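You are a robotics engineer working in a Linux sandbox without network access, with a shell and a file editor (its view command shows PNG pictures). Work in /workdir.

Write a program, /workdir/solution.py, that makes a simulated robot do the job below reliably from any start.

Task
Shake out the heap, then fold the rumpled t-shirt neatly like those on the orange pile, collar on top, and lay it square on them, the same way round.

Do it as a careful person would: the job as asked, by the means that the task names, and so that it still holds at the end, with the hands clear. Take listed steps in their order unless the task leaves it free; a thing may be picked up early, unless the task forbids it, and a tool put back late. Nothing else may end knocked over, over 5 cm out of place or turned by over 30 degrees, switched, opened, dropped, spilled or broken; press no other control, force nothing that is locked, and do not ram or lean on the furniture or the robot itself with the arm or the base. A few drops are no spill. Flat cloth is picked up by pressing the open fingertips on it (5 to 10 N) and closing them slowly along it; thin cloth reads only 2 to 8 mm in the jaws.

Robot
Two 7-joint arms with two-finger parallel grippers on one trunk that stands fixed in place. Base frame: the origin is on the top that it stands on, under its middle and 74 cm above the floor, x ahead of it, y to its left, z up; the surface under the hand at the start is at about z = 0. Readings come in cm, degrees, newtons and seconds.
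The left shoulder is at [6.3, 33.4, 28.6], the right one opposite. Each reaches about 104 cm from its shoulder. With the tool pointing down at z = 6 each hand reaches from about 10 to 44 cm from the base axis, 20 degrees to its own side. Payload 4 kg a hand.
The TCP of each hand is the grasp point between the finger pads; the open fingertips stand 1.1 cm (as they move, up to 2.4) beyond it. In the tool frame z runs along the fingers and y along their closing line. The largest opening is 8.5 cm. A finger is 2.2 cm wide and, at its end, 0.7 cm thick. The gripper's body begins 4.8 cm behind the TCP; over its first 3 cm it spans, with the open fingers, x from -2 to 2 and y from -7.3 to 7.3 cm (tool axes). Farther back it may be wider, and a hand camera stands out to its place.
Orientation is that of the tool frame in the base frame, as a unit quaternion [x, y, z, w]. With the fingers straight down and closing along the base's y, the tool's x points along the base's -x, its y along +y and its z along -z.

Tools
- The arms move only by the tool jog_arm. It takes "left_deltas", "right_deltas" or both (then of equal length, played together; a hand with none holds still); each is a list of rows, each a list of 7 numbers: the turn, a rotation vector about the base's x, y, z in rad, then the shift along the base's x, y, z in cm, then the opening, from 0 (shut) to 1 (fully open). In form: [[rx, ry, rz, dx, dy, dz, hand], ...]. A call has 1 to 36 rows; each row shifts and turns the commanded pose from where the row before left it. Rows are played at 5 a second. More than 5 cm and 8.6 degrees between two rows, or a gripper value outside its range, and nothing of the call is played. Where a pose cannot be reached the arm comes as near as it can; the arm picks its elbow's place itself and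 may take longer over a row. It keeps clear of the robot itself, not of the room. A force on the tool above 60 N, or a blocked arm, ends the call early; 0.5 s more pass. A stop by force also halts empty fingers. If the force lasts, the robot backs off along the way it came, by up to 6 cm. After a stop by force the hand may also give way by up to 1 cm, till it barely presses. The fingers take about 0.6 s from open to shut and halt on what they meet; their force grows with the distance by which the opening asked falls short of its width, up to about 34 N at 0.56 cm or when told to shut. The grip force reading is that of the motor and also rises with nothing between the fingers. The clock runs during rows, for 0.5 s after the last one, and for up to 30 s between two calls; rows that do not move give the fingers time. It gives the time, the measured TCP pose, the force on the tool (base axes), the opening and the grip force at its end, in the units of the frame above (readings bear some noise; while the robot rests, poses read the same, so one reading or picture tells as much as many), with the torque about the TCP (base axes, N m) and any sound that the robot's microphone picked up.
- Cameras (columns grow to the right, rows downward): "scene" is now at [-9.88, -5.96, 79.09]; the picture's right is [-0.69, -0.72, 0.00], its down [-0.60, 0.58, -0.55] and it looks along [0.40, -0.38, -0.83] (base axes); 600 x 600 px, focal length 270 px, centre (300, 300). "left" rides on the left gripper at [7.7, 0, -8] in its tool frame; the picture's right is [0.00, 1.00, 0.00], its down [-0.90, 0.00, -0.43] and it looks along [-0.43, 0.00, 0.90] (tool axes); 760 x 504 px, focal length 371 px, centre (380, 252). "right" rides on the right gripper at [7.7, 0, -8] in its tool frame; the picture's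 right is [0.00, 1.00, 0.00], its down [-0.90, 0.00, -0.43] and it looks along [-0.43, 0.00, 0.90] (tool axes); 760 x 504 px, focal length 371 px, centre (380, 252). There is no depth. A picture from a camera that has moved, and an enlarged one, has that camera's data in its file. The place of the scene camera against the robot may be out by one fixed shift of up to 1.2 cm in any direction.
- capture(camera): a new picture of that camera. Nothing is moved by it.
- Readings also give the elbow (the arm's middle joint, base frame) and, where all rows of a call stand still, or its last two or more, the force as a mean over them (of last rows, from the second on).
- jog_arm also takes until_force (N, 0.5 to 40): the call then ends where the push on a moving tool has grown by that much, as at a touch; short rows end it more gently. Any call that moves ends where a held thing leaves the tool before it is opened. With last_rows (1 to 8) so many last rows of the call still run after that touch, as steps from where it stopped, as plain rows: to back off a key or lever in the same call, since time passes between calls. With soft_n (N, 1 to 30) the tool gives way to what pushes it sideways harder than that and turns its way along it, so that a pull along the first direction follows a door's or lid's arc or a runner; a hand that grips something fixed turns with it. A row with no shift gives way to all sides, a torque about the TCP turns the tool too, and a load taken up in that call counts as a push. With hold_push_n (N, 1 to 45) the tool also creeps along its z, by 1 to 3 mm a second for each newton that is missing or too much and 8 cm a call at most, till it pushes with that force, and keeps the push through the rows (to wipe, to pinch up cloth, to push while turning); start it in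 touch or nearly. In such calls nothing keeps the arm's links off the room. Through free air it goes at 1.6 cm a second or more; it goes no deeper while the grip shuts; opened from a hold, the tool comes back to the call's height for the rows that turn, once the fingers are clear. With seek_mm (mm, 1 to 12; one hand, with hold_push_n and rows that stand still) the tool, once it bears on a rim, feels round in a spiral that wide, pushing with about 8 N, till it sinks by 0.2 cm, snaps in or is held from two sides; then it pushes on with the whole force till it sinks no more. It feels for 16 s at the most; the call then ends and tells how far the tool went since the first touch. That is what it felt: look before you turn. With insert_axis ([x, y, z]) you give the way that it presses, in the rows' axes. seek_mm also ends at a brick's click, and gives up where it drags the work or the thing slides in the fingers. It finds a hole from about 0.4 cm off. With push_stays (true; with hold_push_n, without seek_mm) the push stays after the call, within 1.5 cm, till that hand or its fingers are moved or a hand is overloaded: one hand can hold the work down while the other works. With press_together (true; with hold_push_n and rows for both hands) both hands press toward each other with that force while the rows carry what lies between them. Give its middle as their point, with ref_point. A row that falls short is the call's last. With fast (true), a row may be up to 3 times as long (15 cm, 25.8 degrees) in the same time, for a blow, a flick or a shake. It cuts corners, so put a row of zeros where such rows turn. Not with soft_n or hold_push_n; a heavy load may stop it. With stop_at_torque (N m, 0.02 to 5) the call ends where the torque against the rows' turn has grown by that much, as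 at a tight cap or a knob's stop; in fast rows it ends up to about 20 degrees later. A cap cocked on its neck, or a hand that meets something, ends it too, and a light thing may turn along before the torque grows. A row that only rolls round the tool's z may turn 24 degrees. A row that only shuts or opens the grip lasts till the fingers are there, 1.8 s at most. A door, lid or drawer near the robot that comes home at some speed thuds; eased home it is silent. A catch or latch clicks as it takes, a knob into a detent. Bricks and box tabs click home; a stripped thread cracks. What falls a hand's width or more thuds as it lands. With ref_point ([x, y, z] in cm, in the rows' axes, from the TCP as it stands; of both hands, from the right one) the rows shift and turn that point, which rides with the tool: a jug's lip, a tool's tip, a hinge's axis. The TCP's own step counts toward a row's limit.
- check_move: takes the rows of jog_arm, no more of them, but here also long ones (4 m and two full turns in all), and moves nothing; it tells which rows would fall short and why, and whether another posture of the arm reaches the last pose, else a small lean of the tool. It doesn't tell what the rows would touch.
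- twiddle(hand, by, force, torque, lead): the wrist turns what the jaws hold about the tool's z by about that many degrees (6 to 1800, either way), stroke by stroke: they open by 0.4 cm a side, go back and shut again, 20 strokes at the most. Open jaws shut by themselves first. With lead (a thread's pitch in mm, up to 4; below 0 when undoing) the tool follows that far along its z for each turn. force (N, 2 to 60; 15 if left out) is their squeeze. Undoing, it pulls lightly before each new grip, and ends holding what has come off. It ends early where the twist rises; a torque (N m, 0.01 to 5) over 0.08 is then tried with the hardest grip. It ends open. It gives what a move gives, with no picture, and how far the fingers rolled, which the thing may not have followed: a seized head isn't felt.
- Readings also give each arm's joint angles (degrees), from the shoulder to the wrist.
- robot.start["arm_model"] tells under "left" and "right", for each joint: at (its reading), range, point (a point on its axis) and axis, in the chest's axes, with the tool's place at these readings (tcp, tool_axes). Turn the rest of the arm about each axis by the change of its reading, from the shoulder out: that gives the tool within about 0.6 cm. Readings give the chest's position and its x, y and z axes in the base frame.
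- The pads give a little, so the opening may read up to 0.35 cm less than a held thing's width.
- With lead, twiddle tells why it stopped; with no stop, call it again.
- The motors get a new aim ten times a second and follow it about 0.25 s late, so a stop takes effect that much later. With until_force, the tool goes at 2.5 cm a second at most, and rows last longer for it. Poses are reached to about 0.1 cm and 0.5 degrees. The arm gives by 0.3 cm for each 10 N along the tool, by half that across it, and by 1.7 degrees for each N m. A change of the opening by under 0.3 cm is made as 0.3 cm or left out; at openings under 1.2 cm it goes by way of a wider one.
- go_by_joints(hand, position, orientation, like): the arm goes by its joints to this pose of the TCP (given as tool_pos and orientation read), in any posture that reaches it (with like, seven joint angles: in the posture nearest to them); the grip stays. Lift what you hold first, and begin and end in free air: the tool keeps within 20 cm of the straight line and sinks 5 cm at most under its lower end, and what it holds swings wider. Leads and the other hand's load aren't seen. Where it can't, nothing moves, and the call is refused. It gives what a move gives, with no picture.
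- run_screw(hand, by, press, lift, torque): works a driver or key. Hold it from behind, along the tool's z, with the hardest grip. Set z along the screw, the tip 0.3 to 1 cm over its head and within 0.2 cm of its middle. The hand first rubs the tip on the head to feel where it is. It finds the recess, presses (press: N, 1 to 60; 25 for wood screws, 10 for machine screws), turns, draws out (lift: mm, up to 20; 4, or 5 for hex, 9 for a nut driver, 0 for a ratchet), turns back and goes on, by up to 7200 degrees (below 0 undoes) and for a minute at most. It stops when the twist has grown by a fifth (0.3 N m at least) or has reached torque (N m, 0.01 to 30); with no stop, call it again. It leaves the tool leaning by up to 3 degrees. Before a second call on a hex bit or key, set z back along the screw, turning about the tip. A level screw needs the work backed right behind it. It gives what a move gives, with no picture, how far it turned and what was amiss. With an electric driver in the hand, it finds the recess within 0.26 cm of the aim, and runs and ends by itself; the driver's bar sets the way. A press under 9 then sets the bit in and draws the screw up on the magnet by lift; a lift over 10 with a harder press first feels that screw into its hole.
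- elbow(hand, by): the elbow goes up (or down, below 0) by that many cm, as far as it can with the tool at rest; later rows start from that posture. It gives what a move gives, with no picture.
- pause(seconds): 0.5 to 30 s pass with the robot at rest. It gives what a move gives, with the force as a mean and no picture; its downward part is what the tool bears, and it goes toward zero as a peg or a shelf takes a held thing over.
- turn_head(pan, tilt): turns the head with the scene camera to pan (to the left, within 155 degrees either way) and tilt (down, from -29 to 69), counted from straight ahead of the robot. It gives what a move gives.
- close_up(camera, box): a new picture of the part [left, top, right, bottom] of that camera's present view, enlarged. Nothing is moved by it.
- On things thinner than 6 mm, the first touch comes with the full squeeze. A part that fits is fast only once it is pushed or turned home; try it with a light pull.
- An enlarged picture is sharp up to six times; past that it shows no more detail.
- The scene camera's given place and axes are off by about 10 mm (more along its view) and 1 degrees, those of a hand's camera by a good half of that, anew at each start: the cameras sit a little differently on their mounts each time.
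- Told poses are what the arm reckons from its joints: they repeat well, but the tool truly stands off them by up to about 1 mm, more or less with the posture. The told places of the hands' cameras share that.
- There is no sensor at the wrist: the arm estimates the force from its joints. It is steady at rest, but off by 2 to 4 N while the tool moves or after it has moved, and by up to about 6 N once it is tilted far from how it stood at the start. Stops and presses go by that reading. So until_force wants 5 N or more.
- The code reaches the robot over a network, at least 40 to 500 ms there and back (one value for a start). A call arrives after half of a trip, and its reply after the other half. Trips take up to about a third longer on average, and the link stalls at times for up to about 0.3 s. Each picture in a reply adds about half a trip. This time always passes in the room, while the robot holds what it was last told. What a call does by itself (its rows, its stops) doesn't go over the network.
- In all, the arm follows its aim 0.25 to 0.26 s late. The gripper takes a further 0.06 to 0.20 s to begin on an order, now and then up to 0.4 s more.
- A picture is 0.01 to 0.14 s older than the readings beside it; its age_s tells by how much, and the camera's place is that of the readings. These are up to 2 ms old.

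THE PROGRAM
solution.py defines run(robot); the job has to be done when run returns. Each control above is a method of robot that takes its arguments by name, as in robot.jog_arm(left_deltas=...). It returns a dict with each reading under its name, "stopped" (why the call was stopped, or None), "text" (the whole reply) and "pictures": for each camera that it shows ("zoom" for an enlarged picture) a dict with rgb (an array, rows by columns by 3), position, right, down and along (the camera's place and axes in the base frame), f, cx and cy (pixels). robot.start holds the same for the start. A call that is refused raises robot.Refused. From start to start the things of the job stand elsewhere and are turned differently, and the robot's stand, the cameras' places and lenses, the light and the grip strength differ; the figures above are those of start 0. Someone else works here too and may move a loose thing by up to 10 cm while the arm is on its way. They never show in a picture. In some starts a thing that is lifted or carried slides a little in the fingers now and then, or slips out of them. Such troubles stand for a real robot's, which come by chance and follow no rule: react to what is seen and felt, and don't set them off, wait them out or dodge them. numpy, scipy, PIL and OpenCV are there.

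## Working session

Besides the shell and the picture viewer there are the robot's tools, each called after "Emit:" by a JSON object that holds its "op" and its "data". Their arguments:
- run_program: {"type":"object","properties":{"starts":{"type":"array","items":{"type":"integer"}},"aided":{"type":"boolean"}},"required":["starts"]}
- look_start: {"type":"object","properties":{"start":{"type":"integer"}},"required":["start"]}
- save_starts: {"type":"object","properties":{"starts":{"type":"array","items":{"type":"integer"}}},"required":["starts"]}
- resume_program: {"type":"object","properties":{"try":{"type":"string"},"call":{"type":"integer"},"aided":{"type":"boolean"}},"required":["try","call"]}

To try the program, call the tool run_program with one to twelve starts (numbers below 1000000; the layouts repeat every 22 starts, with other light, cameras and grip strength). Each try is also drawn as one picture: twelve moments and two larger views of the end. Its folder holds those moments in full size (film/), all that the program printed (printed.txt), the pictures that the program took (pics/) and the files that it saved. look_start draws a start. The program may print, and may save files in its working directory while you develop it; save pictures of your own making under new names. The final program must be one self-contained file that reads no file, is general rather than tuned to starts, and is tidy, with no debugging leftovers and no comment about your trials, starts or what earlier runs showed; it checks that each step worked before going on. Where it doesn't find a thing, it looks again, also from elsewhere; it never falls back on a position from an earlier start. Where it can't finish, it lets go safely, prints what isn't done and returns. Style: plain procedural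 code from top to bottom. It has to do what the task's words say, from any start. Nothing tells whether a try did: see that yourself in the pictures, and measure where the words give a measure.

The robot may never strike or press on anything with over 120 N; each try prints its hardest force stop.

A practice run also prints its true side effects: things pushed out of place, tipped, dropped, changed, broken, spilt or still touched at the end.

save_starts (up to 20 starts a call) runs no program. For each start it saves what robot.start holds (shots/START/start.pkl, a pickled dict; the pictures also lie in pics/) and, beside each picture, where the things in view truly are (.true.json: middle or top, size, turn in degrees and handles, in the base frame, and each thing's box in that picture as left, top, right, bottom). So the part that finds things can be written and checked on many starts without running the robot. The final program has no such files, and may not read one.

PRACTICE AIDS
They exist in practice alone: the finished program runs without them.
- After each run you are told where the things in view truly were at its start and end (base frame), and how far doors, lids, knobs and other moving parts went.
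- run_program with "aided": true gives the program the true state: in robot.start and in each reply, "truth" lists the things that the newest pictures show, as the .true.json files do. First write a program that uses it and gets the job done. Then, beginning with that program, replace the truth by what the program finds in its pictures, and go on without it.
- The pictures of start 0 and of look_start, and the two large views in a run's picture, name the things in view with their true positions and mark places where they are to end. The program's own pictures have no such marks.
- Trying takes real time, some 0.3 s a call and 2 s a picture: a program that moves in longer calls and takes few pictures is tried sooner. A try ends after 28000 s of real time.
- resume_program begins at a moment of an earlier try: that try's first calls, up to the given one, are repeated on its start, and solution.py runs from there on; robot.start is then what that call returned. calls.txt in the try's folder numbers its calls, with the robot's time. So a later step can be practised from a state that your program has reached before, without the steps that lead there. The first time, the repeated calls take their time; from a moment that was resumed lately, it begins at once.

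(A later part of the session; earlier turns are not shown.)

View /workdir/view/m.png

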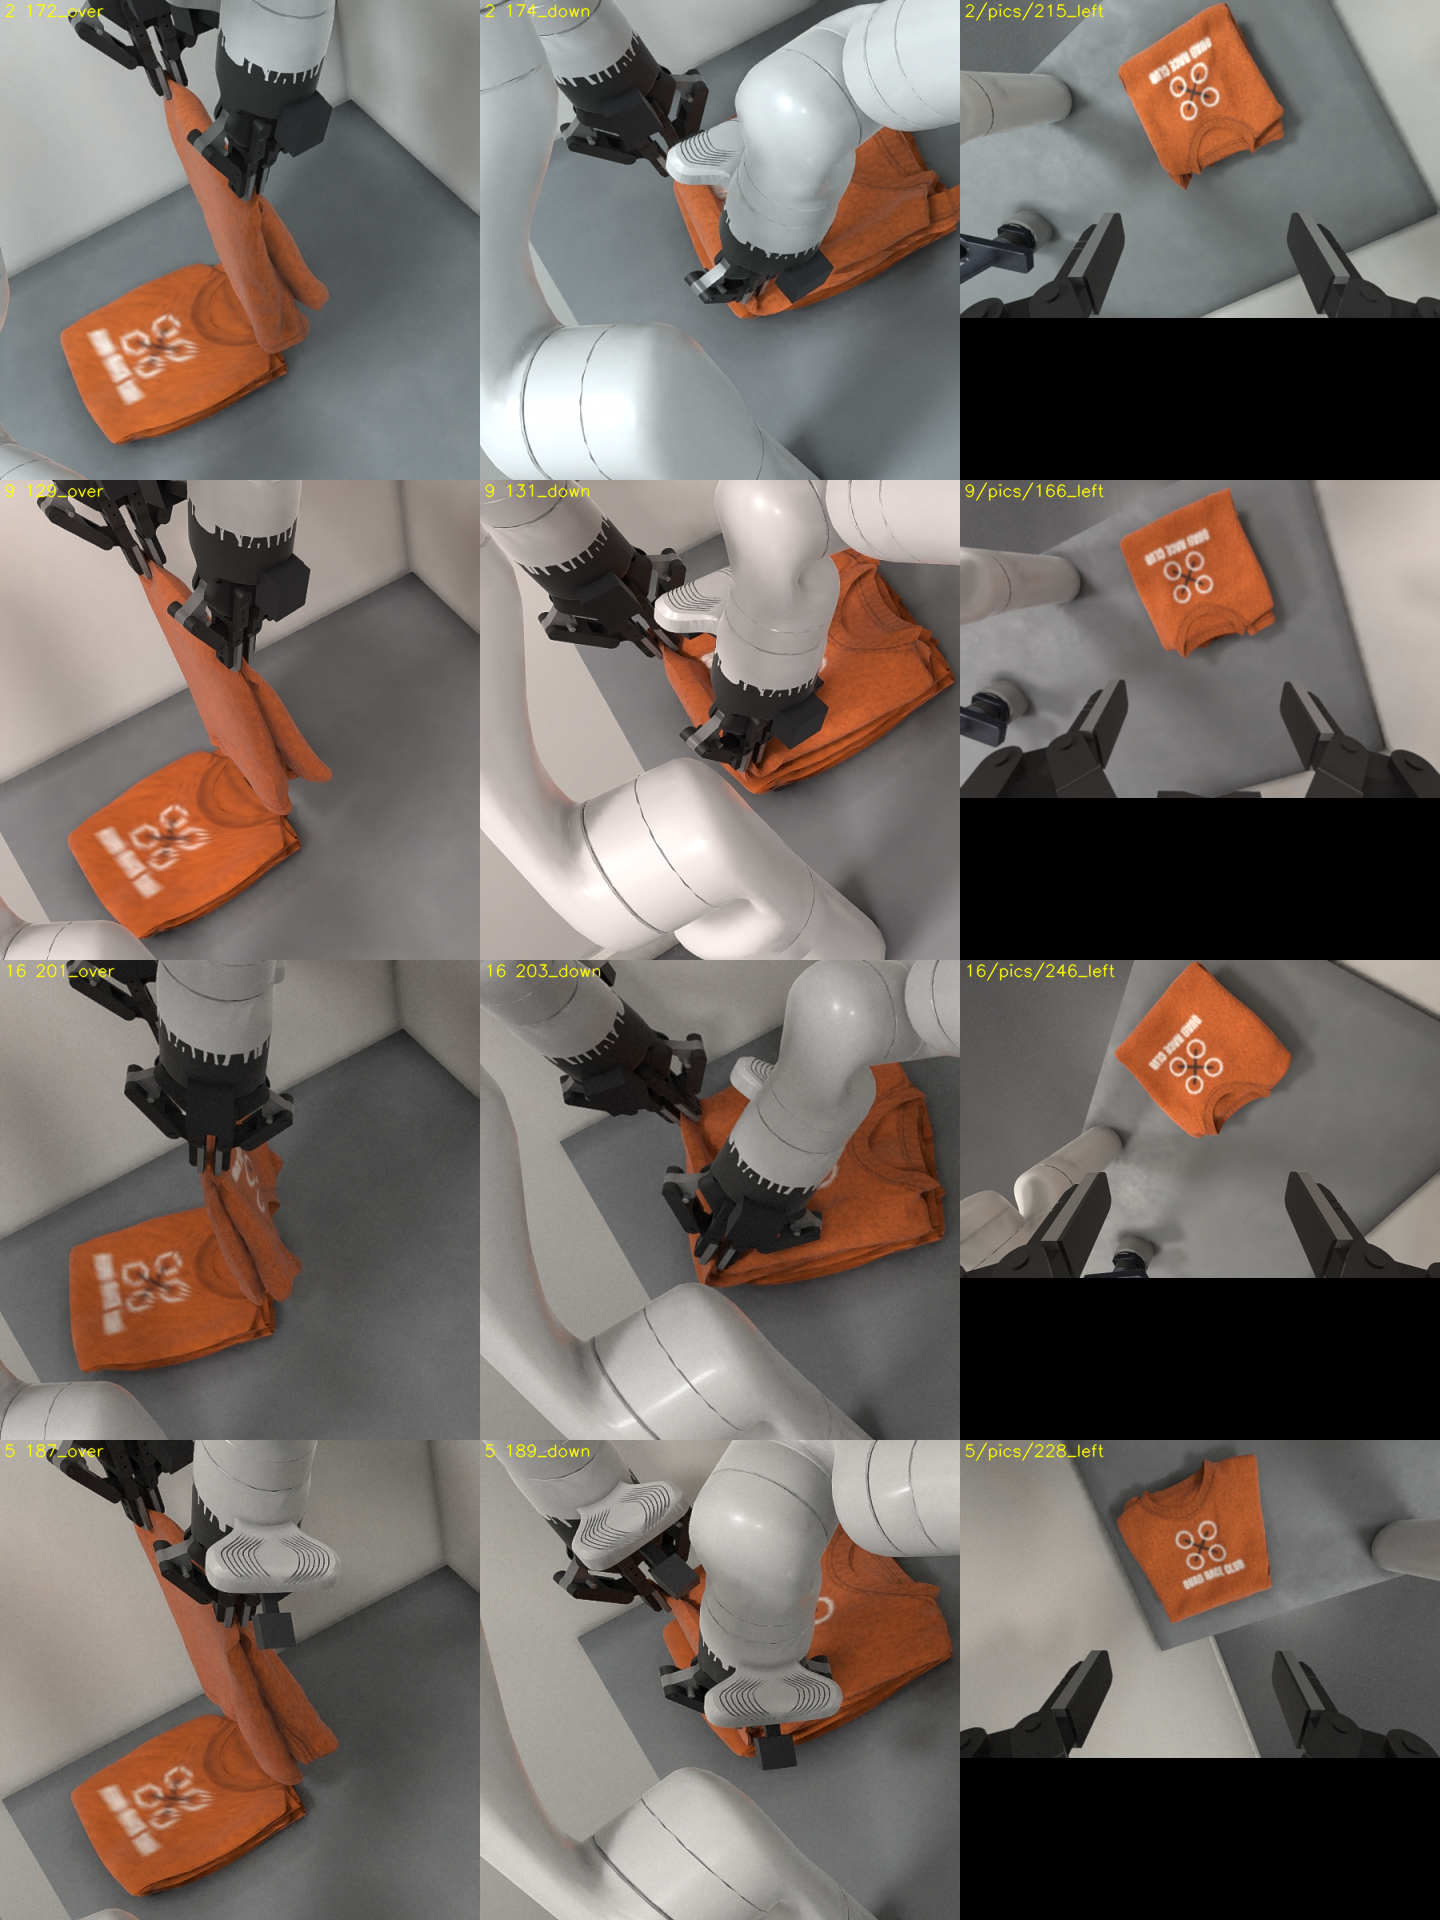

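View /workdir/runs/017_start9/film.png

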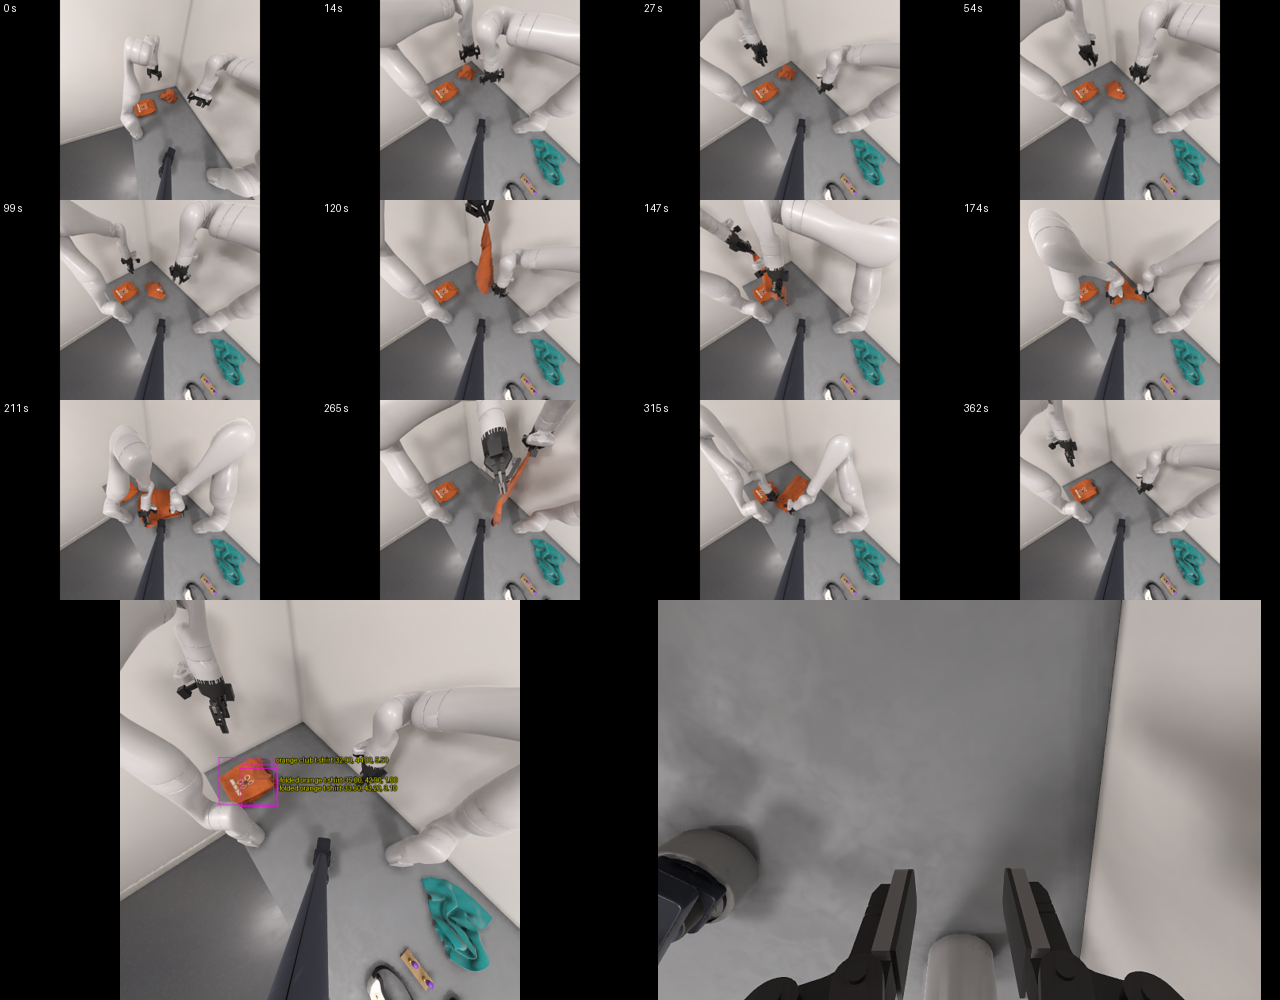

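```bash
cd /workdir; ls src dev runs | head -120; wc -l src/*.py; cat dev/mk.sh; cat dev/e8.py
```

```text
dev:
__pycache__
devtools.py
dry.sh
e1.py
e2.py
e3.py
e4.py
e5.py
e6.py
e7.py
e8.py
ed.py
fakebot.py
kin.py
layouts.py
lib0.py
lib1.py
m.py
mk.sh
mont.py
offline.py
old2_75_shirt.py
old2_80_opening.py
old2_85_folding.py
old_80_opening.py
old_85_folding.py
raw.py
sum.py
t_agree.py
t_base.py
t_cal.py
t_chk.py
t_close.py
t_corner.py
t_dry.py
t_el.py
t_end.py
t_fit.py
t_fr.py
t_guess.py
t_ik.py
t_lay.py
t_map.py
t_pile.py
t_pl.py
t_place.py
t_plan.py
t_post.py
t_reach.py
t_room.py
t_s.py
t_seq.py
t_sheet.py
t_st2.py
t_stack.py
t_stretch.py
t_stuck.py
t_sv.py
t_tail.py
t_terms.py
t_tpl.py
t_tw.py
t_two.py
t_wall.py
t_z.py
t_zb.py
util.py
v15
v16
v17

runs:
002_start1
004_start1
005_start0
005_start1
005_start4
005_start5
005_start7
005_start8
006_start1
006_start5
007_start5
008_start0
008_start1
008_start11
008_start13
008_start14
008_start18
008_start20
008_start3
008_start4
008_start6
008_start7
008_start8
009_start0
009_start1
009_start11
009_start13
009_start20
009_start4
009_start6
009_start7
010_start0
010_start13
010_start20
010_start4
011_start0
011_start1
011_start13
011_start17
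011_start2
011_start20
011_start3
011_start4
011_start5
011_start6
011_start7
011_start8
   71 src/10_basics.py
  115 src/20_camera.py
  282 src/30_arms.py
  247 src/40_moves.py
  131 src/50_looking.py
  248 src/60_table.py
  127 src/70_grips.py
  223 src/75_shirt.py
  205 src/80_opening.py
  266 src/85_folding.py
   87 src/99_run.py
 2002 total
#!/bin/bash
# practice build: sources + logging + an experiment
cd /workdir; cat src/*.py dev/devtools.py $1 > solution.py; python3 -m py_compile solution.py && echo built; date
import sys as _sys
class OutOfTime(BaseException): pass
WALL,GATE=5600,4300
def dev_gate():
    if _time.time()-DEV.t0>GATE: raise OutOfTime()
def dev_again(): return _time.time()-DEV.t0<WALL-2300
_run=run
def run(robot):
    try: _run(Logged(robot))
    except OutOfTime: log('! out of wall time')
    except Exception: log(_tb.format_exc()); print(_tb.format_exc()[-300:])
```

```bash
cd /workdir; cat src/10_basics.py src/20_camera.py src/30_arms.py
```

```text
import cv2
import numpy as np
from functools import cache as remembered
from itertools import islice, product
from scipy.ndimage import distance_transform_edt, map_coordinates
from scipy.optimize import least_squares
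from scipy.spatial.transform import Rotation
from scipy.stats import theilslopes
from types import SimpleNamespace

HANDS = ("left", "right")
OTHER = {"left": "right", "right": "left"}
SIGNS = {"left": 1, "right": -1}
UP = np.array([0.0, 0.0, 1.0])

# What the program knows so far: the robot, its last reading, the room, the pile and the cameras' mounts.
known = SimpleNamespace()


class Failed(Exception):
    """A step did not work."""


class Missed(Failed):
    """The fingers did not get hold of the cloth, which lies about as before."""


class Untidy(Failed):
    """The shirt does not lie as the next step needs it."""


def unit(degrees):
    a = np.radians(degrees)
    return np.stack([np.cos(a), np.sin(a)], -1)


def angle(v):
    v = np.asarray(v)
    return np.degrees(np.arctan2(v[..., 1], v[..., 0]))


def wrap(degrees):
    return (degrees + 180) % 360 - 180


def length(v):
    return np.linalg.norm(v, axis=-1)


def normed(v):
    return v / np.maximum(length(v), 1e-9)[..., None]


def at(xy, z):
    """Points of the table's plan, raised to the height z."""
    xy = np.asarray(xy, float)[..., :2]
    return np.concatenate([xy, np.broadcast_to(z, xy.shape[:-1])[..., None]], -1)


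def placed(points, frames):
    """Points given in a frame's own axes, in the base frame; a frame is [x, y, heading of its x axis]."""
    points, frames = np.asarray(points, float), np.asarray(frames, float)[..., None, :]
    xy = frames[..., :2] + points[..., :1] * unit(frames[..., 2]) + points[..., 1:2] * unit(frames[..., 2] + 90)
    return xy if points.shape[-1] == 2 else at(xy, points[..., 2])


def within(xy, frame):
    """Points of the base frame in the axes of the frame."""
    return (np.asarray(xy)[..., :2] - frame[:2]) @ unit(frame[2] + np.array([0, 90])).T


# ---------------------------------------------------------------- cameras and the room

TABLE_WIDTH = 70.0


def corrected(pic, mount):
    """The picture with its camera shifted (cm) and turned (degrees) along the camera's own axes."""
    told = np.array([pic["right"], pic["down"], pic["along"]], float)
    right, down, along = Rotation.from_rotvec(np.radians(mount[3:])).as_matrix() @ told
    return dict(pic, position=pic["position"] + mount[:3] @ told, right=right, down=down, along=along)


def project(pic, points):
    d = np.asarray(points, float) - pic["position"]
    depth = np.maximum(d @ pic["along"], 1e-3)
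    return np.stack([pic["cx"] - 0.5 + pic["f"] * (d @ pic["right"]) / depth,
                     pic["cy"] - 0.5 + pic["f"] * (d @ pic["down"]) / depth], -1)


def ray(pic, pixels):
    pixels = np.asarray(pixels, float) + 0.5
    return (pic["along"] + (pixels[..., :1] - pic["cx"]) / pic["f"] * pic["right"]
            + (pixels[..., 1:] - pic["cy"]) / pic["f"] * pic["down"])


def sample(image, pixels, outside=0):
    pixels = np.clip(pixels, -1e4, 1e4).astype(np.float32)
    return cv2.remap(image, pixels[..., 0], pixels[..., 1], cv2.INTER_LINEAR, borderValue=outside)


def redness(rgb):
    """About 0 on grey things and 0.4 or more on orange cloth, whatever the light."""
    rgb = cv2.GaussianBlur(rgb.astype(np.float32), (0, 0), 0.8)
    return (rgb[..., 0] - rgb[..., 2]) / (rgb[..., 0] + rgb[..., 2] + 12)


def grey_brightness(pic):
    """Log brightness of the picture; NaN on and near cloth and the robot."""
    light = cv2.GaussianBlur(pic["rgb"].astype(np.float32).mean(2), (0, 0), 0.8)
    hidden = (redness(pic["rgb"]) > 0.25) | pic["robot"]
    hidden = cv2.dilate(hidden.astype(np.uint8), np.ones((7, 7))) > 0
    return np.where(hidden, np.nan, np.log(light + 5)).astype(np.float32)


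def find_corner(pics):
    """The heading of the back wall and the distances of the back and end walls, roughly."""
    grid = np.stack(np.meshgrid(*[np.arange(-110, 110, 0.5)] * 2), -1)
    votes = []
    for pic in pics:
        plan = sample(grey_brightness(pic), project(pic, at(grid, 0)), np.nan)
        dy, dx = np.gradient(cv2.GaussianBlur(plan, (0, 0), 1.0), 0.5)
        edge = np.hypot(dx, dy) > 0.03
        votes.append(np.c_[grid[edge], angle(np.c_[dx[edge], dy[edge]]), np.minimum(np.hypot(dx, dy)[edge], 0.15)])
    votes = np.vstack(votes)
    distances = np.arange(15, 110, 0.5)

    def strongest_line(votes, heading):
        v = votes[abs(wrap(votes[:, 2] - heading)) < 6]
        weight = np.histogram(v[:, :2] @ unit(heading), distances, weights=v[:, 3])[0]
        weight = np.convolve(weight, [1, 2, 3, 3, 3, 2, 1], "same")
        return weight.max(), distances[weight.argmax()]

    corners = []
    for heading in range(360):
        weight, back = strongest_line(votes, heading)
        on_table = abs(back - votes[:, :2] @ unit(heading) - TABLE_WIDTH / 2) < TABLE_WIDTH / 2 - 4
        end_weight, end = strongest_line(votes[on_table], heading + 90)
        corners.append((weight * end_weight, heading, back, end))
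    return np.array(max(corners)[1:])


def wall_foot(room, wall, along, beyond=0.0):
    """Points where the table meets the back (0) or end (1) wall, so far from their corner."""
    normal, side = unit(room[0] + 90 * wall), unit(room[0] + 90 - 90 * wall)
    xy = (room[1 + wall] + np.asarray(beyond))[..., None] * normal + (room[2 - wall] - along)[..., None] * side
    return at(xy, 0)


def edge_pixels(pic, light, room, wall, reach):
    """Pixels within reach (cm) of a wall's foot at which the dark table gives way to the light wall."""
    along = np.arange(2.0, (130, 62)[wall], 1.0)
    beyond = np.arange(-reach - 1, reach + 1, 0.05)
    pixels = project(pic, wall_foot(room, wall, along[:, None], beyond[None]))
    rise = np.gradient(cv2.GaussianBlur(sample(light, pixels, np.nan), (0, 0), 2.5, sigmaY=0.01), 0.05, axis=1)
    rise = np.nan_to_num(rise, nan=-1)[:, 16:-16]
    best = rise.argmax(1)
    rows = np.flatnonzero((rise.max(1) > 0.2) & (best > 0) & (best < rise.shape[1] - 1))
    return pixels[rows, best[rows] + 16]


def calibrate(shots, room):
    """Fit the walls and the three cameras' mounts so that all pictures agree on the walls' feet."""
    cameras = ("scene",) + HANDS
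    spread = np.array([[0.9] * 3 + [0.7] * 3, [0.4] * 3 + [0.4] * 3, [0.4] * 3 + [0.4] * 3])
    lights = [grey_brightness(pic) for _, pic in shots]
    x = np.r_[room, np.zeros(18)]

    def views(x):
        return [corrected(pic, x[3:].reshape(3, 6)[cameras.index(name)]) for name, pic in shots]

    def misfit(x, edges):
        pics, out = views(x), [x[3:] / spread.ravel()]
        for shot, wall, pixels in edges:
            ends = wall_foot(x, wall, np.array([0.0, 50.0])) - pics[shot]["position"]
            off = normed(ray(pics[shot], pixels)) @ normed(np.cross(*ends)) / 0.004
            out.append(off / np.sqrt(1 + (off / 2) ** 2))
        return np.concatenate(out)

    for reach in (5, 2.5, 1.2):
        edges = [(i, wall, edge_pixels(pic, lights[i], x, wall, reach))
                 for i, pic in enumerate(views(x)) for wall in (0, 1)]
        x = least_squares(misfit, x, args=([e for e in edges if len(e[2]) > 6],), max_nfev=25).x
    return x[:3], dict(zip(cameras, x[3:].reshape(3, 6)))


# ---------------------------------------------------------------- the arms' geometry
# A pose is [x, y, z, yaw, lean x, lean y, opening]: yaw is the heading of the hand's camera side, the lean is
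# how far (degrees) and which way the fingers point off straight down, and the opening is in cm.

UPPER_ARM, FOREARM, HAND = 42.1, 31.4, 31.0
FULL_OPENING, PINCH_OPENING = 8.5, 3.5
# Balls (x, y, z, radius) in the tool's frame that cover the hand; the first four open with the fingers.
HAND_BALLS = np.array([[0, 0.3, 1.0, 1.2], [0, -0.3, 1.0, 1.2], [0, 1.5, -2.5, 1.7], [0, -1.5, -2.5, 1.7],
                       [0, 5.2, -7, 2.0], [0, -5.2, -7, 2.0], [0, 0, -9, 4.0], [8.3, 0, -9.2, 3.0],
                       [5, 2.7, -15.5, 2.6], [5, -2.7, -15.5, 2.6], [0, 0, -15, 4.5], [0, 0, -23, 5.2],
                       [0, 0, -HAND, 7.0]])
RADII = np.r_[HAND_BALLS[:, 3], 6.0, 6.0, 7.5, 6.5, 6.5, 6.5]
ELBOW_DRIFT = np.r_[np.zeros(len(HAND_BALLS)), 1.0, 2.0, 3.0, 1.0]  # more room for an elbow that is not known
LEANS = np.vstack([[0, 0]] + [tilt * unit(np.arange(0, 360, 360 / n)) for tilt, n in
                              ((10, 8), (20, 12), (30, 16), (42, 16), (55, 16), (70, 20), (85, 20))])


def changed(pose, shift=(0, 0, 0), opening=None):
    """The pose, shifted and with another opening."""
    pose = np.array(pose, float)
    pose[..., :3] += shift
    if opening is not None:
        pose[..., 6] = opening
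    return pose


def tool_turn(poses):
    poses = np.atleast_2d(poses)
    zero = np.zeros(len(poses))
    return (Rotation.from_rotvec(np.radians(np.c_[poses[:, 5], -poses[:, 4], zero]))
            * Rotation.from_rotvec(np.radians(np.c_[zero, zero, poses[:, 3]])) * Rotation.from_quat([1, 0, 0, 0]))


def poses_of(places, turns, opening):
    """Poses for the TCP's places and the tool's turns."""
    fingers = turns.apply(UP).reshape(-1, 3)
    lean = normed(fingers[:, :2]) * np.degrees(np.arccos(np.clip(-fingers[:, 2:], -1, 1)))
    upright = Rotation.from_rotvec(np.radians(np.c_[-lean[:, 1], lean[:, 0], 0 * lean[:, 0]])) * turns
    return np.c_[np.reshape(places, (-1, 3)), angle(upright.apply([1, 0, 0])), lean, np.full(len(lean), opening)]


def chain(hand, joints):
    """For rows of joint angles: a point on each joint's axis, the axes, and the tool's place and turn."""
    model, joints = known.model[hand], np.atleast_2d(joints)
    turn, shift, points, axes = np.eye(3)[None], known.chest[None], [], []
    for point, axis, change in zip(model["point"], model["axis"], np.radians(joints - model["at"]).T):
        step = Rotation.from_rotvec(change[:, None] * normed(axis)).as_matrix()
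        place = turn @ point + shift
        turn = turn @ step
        shift = place - turn @ point
        points.append(turn @ point + shift)
        axes.append(turn @ axis)
    return np.stack(points, 1), np.stack(axes, 1), turn @ model["tcp"] + shift, turn @ model["tool_axes"].T


def joint_room(hand, joints):
    low, high = known.model[hand]["range"].T
    return np.minimum(joints - low, high - joints)


def stepped(hand, joints, pose, free=1.0):
    """The joint angles after the smallest move of the free joints toward the pose, which is how the arm moves."""
    points, axes, tcp, turn = chain(hand, joints)
    slopes = np.concatenate([np.cross(axes, tcp[:, None] - points), 30 * axes], 2).transpose(0, 2, 1)
    error = np.c_[pose[:3] - tcp, 30 * (tool_turn(pose) * Rotation.from_matrix(turn).inv()).as_rotvec()]
    for _ in range(3):
        step = np.degrees(np.linalg.pinv(slopes * free, 1e-3) @ error[..., None])[..., 0]
        after = joints + step / np.maximum(abs(step).max(1, keepdims=True) / 25, 1)
        if joint_room(hand, after).min() > -1e-6:
            break
        free = free * (joint_room(hand, after) > 0)[:, None]
    return np.clip(after, *known.model[hand]["range"].T)


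def postures(hand, pose):
    """Joint angles that reach the pose with the elbow straight up, and swung a little to either side."""
    heading = angle(arm_shape(hand, pose)[0][0, len(HAND_BALLS) - 1] - known.shoulder[hand])
    ways = np.sign(known.model[hand]["axis"][:, 2])
    joints = np.array([[heading * ways[0], 25, twist, 85, 0, 75, (pose[3] - heading) * ways[6]]
                       for twist in (0, -20, 20, -40, 40)])
    for _ in range(14):
        joints = stepped(hand, joints, pose, np.arange(7) != 2)
    return joints[length(chain(hand, joints)[2] - pose[:3]) < 0.5]


def arm_shape(hand, poses, joints=None):
    """The balls that cover the arm at each pose, and the room (about cm) that its joints have left.

    Without joint angles, the elbow is taken to point straight up.
    """
    poses = np.atleast_2d(poses)
    axes, shoulder = tool_turn(poses).as_matrix(), known.shoulder[hand]
    local = np.tile(HAND_BALLS[:, :3], (len(poses), 1, 1))
    local[:, :4, 1] += np.sign(HAND_BALLS[:4, 1]) * poses[:, 6:] / 2
    balls = poses[:, None, :3] + local @ axes.transpose(0, 2, 1)
    wrist = balls[:, -1]
    if joints is None:
        span, out = length(wrist - shoulder), normed(wrist - shoulder)
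        cos = np.clip((UPPER_ARM ** 2 + span ** 2 - FOREARM ** 2) / (2 * UPPER_ARM * span), -1, 1)[:, None]
        elbow = shoulder + UPPER_ARM * (cos * out + np.sqrt(1 - cos ** 2) * normed(UP - out[:, 2:] * out))
        forearm, heading = normed(wrist - elbow), angle(out)
        bend = np.degrees(np.arccos(np.clip((forearm * axes[:, :, 2]).sum(1), -1, 1)))
        hinge, level = np.cross(forearm, axes[:, :, 2]), at(unit(heading + 90), 0)
        hinge = hinge * np.sign((hinge * level).sum(1, keepdims=True) + 0.1) + 0.2 * level
        roll = angle(np.c_[-(hinge * axes[:, :, 1]).sum(1), (hinge * axes[:, :, 0]).sum(1)])
        roll = poses[:, 3] - heading + wrap(roll - poses[:, 3] + heading)
        forward = ((elbow - shoulder)[:, :2] * unit(heading)).sum(1)
        room = np.minimum.reduce([72.5 - span, span - 25, (114 - bend) / 3, 0.7 + bend / 9, (166 - abs(roll)) / 5,
                                  length(wrist[:, :2] - shoulder[:2]) - 12, (135 - abs(heading)) / 5,
                                  (forward + 22) / 6])
    else:
        points, _, tcp, turn = chain(hand, joints)
        short = length(tcp - poses[:, :3]) + 10 * length((turn - axes).reshape(-1, 9))
        elbow, room = points[:, 3], np.atleast_2d(joint_room(hand, joints)).min(1) / 4 + 1.2
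        room = room - 2 * np.maximum(short - 0.5, 0) * (room < 2.5)
    links = [wrist + (elbow - wrist) * k for k in (1 / 3, 2 / 3, 1)]
    links += [elbow + (shoulder - elbow) * k for k in (1 / 3, 2 / 3, 1)]
    return np.concatenate([balls, np.stack(links, 1)], 1), room


def present_shape(hand):
    return arm_shape(hand, known.pose[hand], np.array(known.reading[hand + "_joint angles"]))[0]


def wall_distances(xy):
    """How far points are from the back wall and from the end wall."""
    xy = np.asarray(xy)[..., :2]
    return known.room[1] - xy @ unit(known.room[0]), known.room[2] - xy @ unit(known.room[0] + 90)


def gaps(balls, radii, others, other_radii):
    d = balls[..., :, None, :] - others[..., None, :, :]
    return (np.sqrt(np.einsum("...i,...i", d, d)) - radii[:, None] - other_radii).min((-1, -2))


def pile_distance(xy):
    beyond = abs(within(xy, known.pile)) - known.pile_size / 2
    return length(np.maximum(beyond, 0)) + np.minimum(beyond.max(-1), 0)


def room_clearance(balls, drift=0.0):
    """The least room (cm) between an arm's balls and the walls, the table and the pile."""
    moving, radii, n = balls[:, :-2], RADII[:-2], len(HAND_BALLS)
    rooms = [np.minimum(*wall_distances(moving)) - radii - drift, (moving[..., 2] - radii)[:, 4:] - 1]
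    if known.pile is not None:
        rooms.append(np.maximum(pile_distance(moving[:, 2:n]), moving[:, 2:n, 2] - known.pile_top) - radii[2:n] + 1.5)
    return np.hstack(rooms).min(1)


def clearance(hand, poses, other_balls=None, joints=None):
    """The least room (about cm) that each pose leaves: to joint limits, the room, the trunk and both arms."""
    balls, play_left = arm_shape(hand, poses, joints)
    moving, radii, n = balls[:, :-2], RADII[:-2], len(HAND_BALLS)
    trunk = np.hypot(np.maximum(abs(moving[..., 0] + 2) - 4, 0), moving[..., 1]) - 5 - radii
    rooms = [play_left, room_clearance(balls, ELBOW_DRIFT if joints is None else 0), trunk.min(1),
             gaps(balls[:, :n], RADII[:n], balls[:, -2:], RADII[-2:])]
    for shoulder in known.shoulder.values():
        above = np.maximum(moving[:, :n, 2] - shoulder[2], 0)
        rooms.append((np.hypot(length(moving[:, :n, :2] - shoulder[:2]), above) - 5 - radii[:n]).min(1))
    if other_balls is not None:
        rooms.append(gaps(balls[:, 4:-1], RADII[4:-1], other_balls[..., 4:, :], RADII[4:]) - 1)
    return np.minimum.reduce(rooms)


def between(poses, count):
    """The path through the poses with so many steps to each leg."""
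    poses = np.asarray(poses, float)
    part = np.arange(1, count + 1)[:, None] / count
    steps = poses[..., :-1, None, :] + part * np.diff(poses, axis=-2)[..., None, :]
    return steps.reshape(*poses.shape[:-2], -1, poses.shape[-1])


def other_shape(hand, paths):
    """The balls of the other arm: along its path if it has one, else where it is."""
    return arm_shape(OTHER[hand], paths[OTHER[hand]])[0] if OTHER[hand] in paths else present_shape(OTHER[hand])


def path_clearance(paths):
    """The least room along the hands' paths (of equal length); a hand without one stays where it is."""
    dense = {h: between(paths[h], 4) for h in paths}
    return min(clearance(h, dense[h], other_shape(h, dense)).min() for h in paths)


def strain(room):
    return np.maximum(3.5 - room, 0) ** 2 + 40 * np.maximum(1 - room, 0)


def opened(poses, outward):
    """The poses with the fingers open, the inner one where the shut fingertips were."""
    poses = np.atleast_2d(poses)
    _, across, along = tool_turn(poses).as_matrix().transpose(2, 0, 1)
    sweep = across * np.sign(across[:, :2] @ unit(outward))[:, None] * PINCH_OPENING / 2
    return changed(poses, sweep + along * (finger_length(0) - finger_length(PINCH_OPENING)), PINCH_OPENING)


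def best_leans(hand, points, yaws, outward, others):
    """For the best of the yaws: (cost, poses) with the shut fingertips at the points, leaning only as needed.

    With an outward heading the path starts with a pinch, which needs both fingertips level.
    """
    best = (np.inf, None)
    for yaw, extra in sorted(yaws, key=lambda option: option[1]):
        if extra > best[0]:
            break
        first = known.pose[hand][None, 4:6] if outward is None else np.arange(-40, 41, 10)[:, None] * unit(yaw[0])
        total, before, came, stages = np.zeros(len(first)), first, [], []
        for i, point in enumerate(points):
            leans = np.vstack([first, LEANS[length(LEANS) < 45 + 1.5 * point[2]]]) if i else first
            poses = np.c_[np.tile([*point, yaw[i]], (len(leans), 1)), leans, np.zeros(len(leans))]
            poses[:, :3] = hand_point(poses)
            room = clearance(hand, poses if i or outward is None else opened(poses, outward),
                             None if others is None else others[i % len(others)])
            change = length(leans[:, None] - before[None])
            ways = total + 0.12 * change + 0.002 * change ** 2
            came.append(ways.argmin(1))
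            total, before = ways.min(1) + strain(room) + (0.02 if i else 0.08) * length(leans), leans
            stages.append(poses)
            if total.min() + extra > best[0]:
                break
        else:
            picks = [int(total.argmin())]
            for step in came[:0:-1]:
                picks.insert(0, step[picks[0]])
            best = total.min() + extra, np.array([stage[k] for stage, k in zip(stages, picks)])
    return best


def finger_length(opening):
    """How far the fingertips stand beyond the TCP."""
    return np.minimum(np.sqrt(5.71 ** 2 - (np.asarray(opening) / 2 - 0.49) ** 2) - 3.2, 2.45)


def hand_point(tip_poses):
    """Where the TCP is when the fingertips are at the pose's point; leaning tips stand on their lower edge."""
    tip_poses = np.atleast_2d(tip_poses)
    axes = tool_turn(tip_poses).as_matrix()
    return (tip_poses[:, :3] - finger_length(tip_poses[:, 6:]) * axes[:, :, 2]
            + 0.9 * abs(axes[:, 2, :1]) * UP)


def yaw_choices(hand, point, closing, slack):
    """(yaw, cost) for each way to have the fingers close within slack degrees of a heading."""
    heading = angle(point[:2] - known.shoulder[hand][:2])
    yaws = []
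    for off in np.arange(-slack, slack + 1, 15 if slack < 60 else 30):
        for side in (90, -90):
            yaw = heading + wrap(closing + off + side - heading)
            if abs(yaw - heading) < 165:
                yaws.append((yaw, 0.005 * off ** 2 * (slack < 90) + 0.015 * abs(yaw - heading)))
    return yaws


def brushing_cost(left, right):
    """The cost of cloth, hanging between these points of the two hands, coming near the trunk or a shoulder."""
    left, right = left[..., None, :2], right[..., None, :2]
    posts = np.array([known.chest, *known.shoulder.values()])[:, :2] - left
    part = np.clip((posts * (right - left)).sum(-1) / (length(right - left) ** 2 + 1), 0, 1)
    return np.maximum(12 - length(posts - part[..., None] * (right - left)), 0).max((-1, -2)) ** 2


def plan_strokes(points, outward=None, slack=15, turn=0.0):
    """(cost, poses) for one or both hands' fingertips to run through their points together.

    The hands turn by about turn (in all, or up to each point). With outward, the heading from the cloth to its
    edge, the first points are pinches; without, the hands go on from where they are.
    """
    paths, costs = {}, {}
    for hand in (list(points) * 2)[:2 * len(points) - 1]:
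        other, part = OTHER[hand], np.linspace(0, 1, len(points[hand]))
        turns = turn * part if np.isscalar(turn) else np.asarray(turn)
        in_the_way = other in paths or (other not in points and not known.pose[other][6])
        if outward is None:
            yaws = [(known.pose[hand][3] + turns + off * part, 0.06 * abs(off))
                    for off in range(-slack, slack + 1, 30 if slack > 15 else 15)]
        else:
            yaws = [(yaw + turns, cost) for yaw, cost in yaw_choices(hand, points[hand][0], outward, slack)]
        costs[hand], paths[hand] = best_leans(hand, np.asarray(points[hand], float), yaws, outward,
                                              other_shape(hand, paths) if in_the_way else None)
    brushing = brushing_cost(*(between(path, 3) for path in paths.values())) if len(paths) == 2 else 0
    return sum(costs.values()) + strain(path_clearance(paths) + 1) + brushing, paths
```

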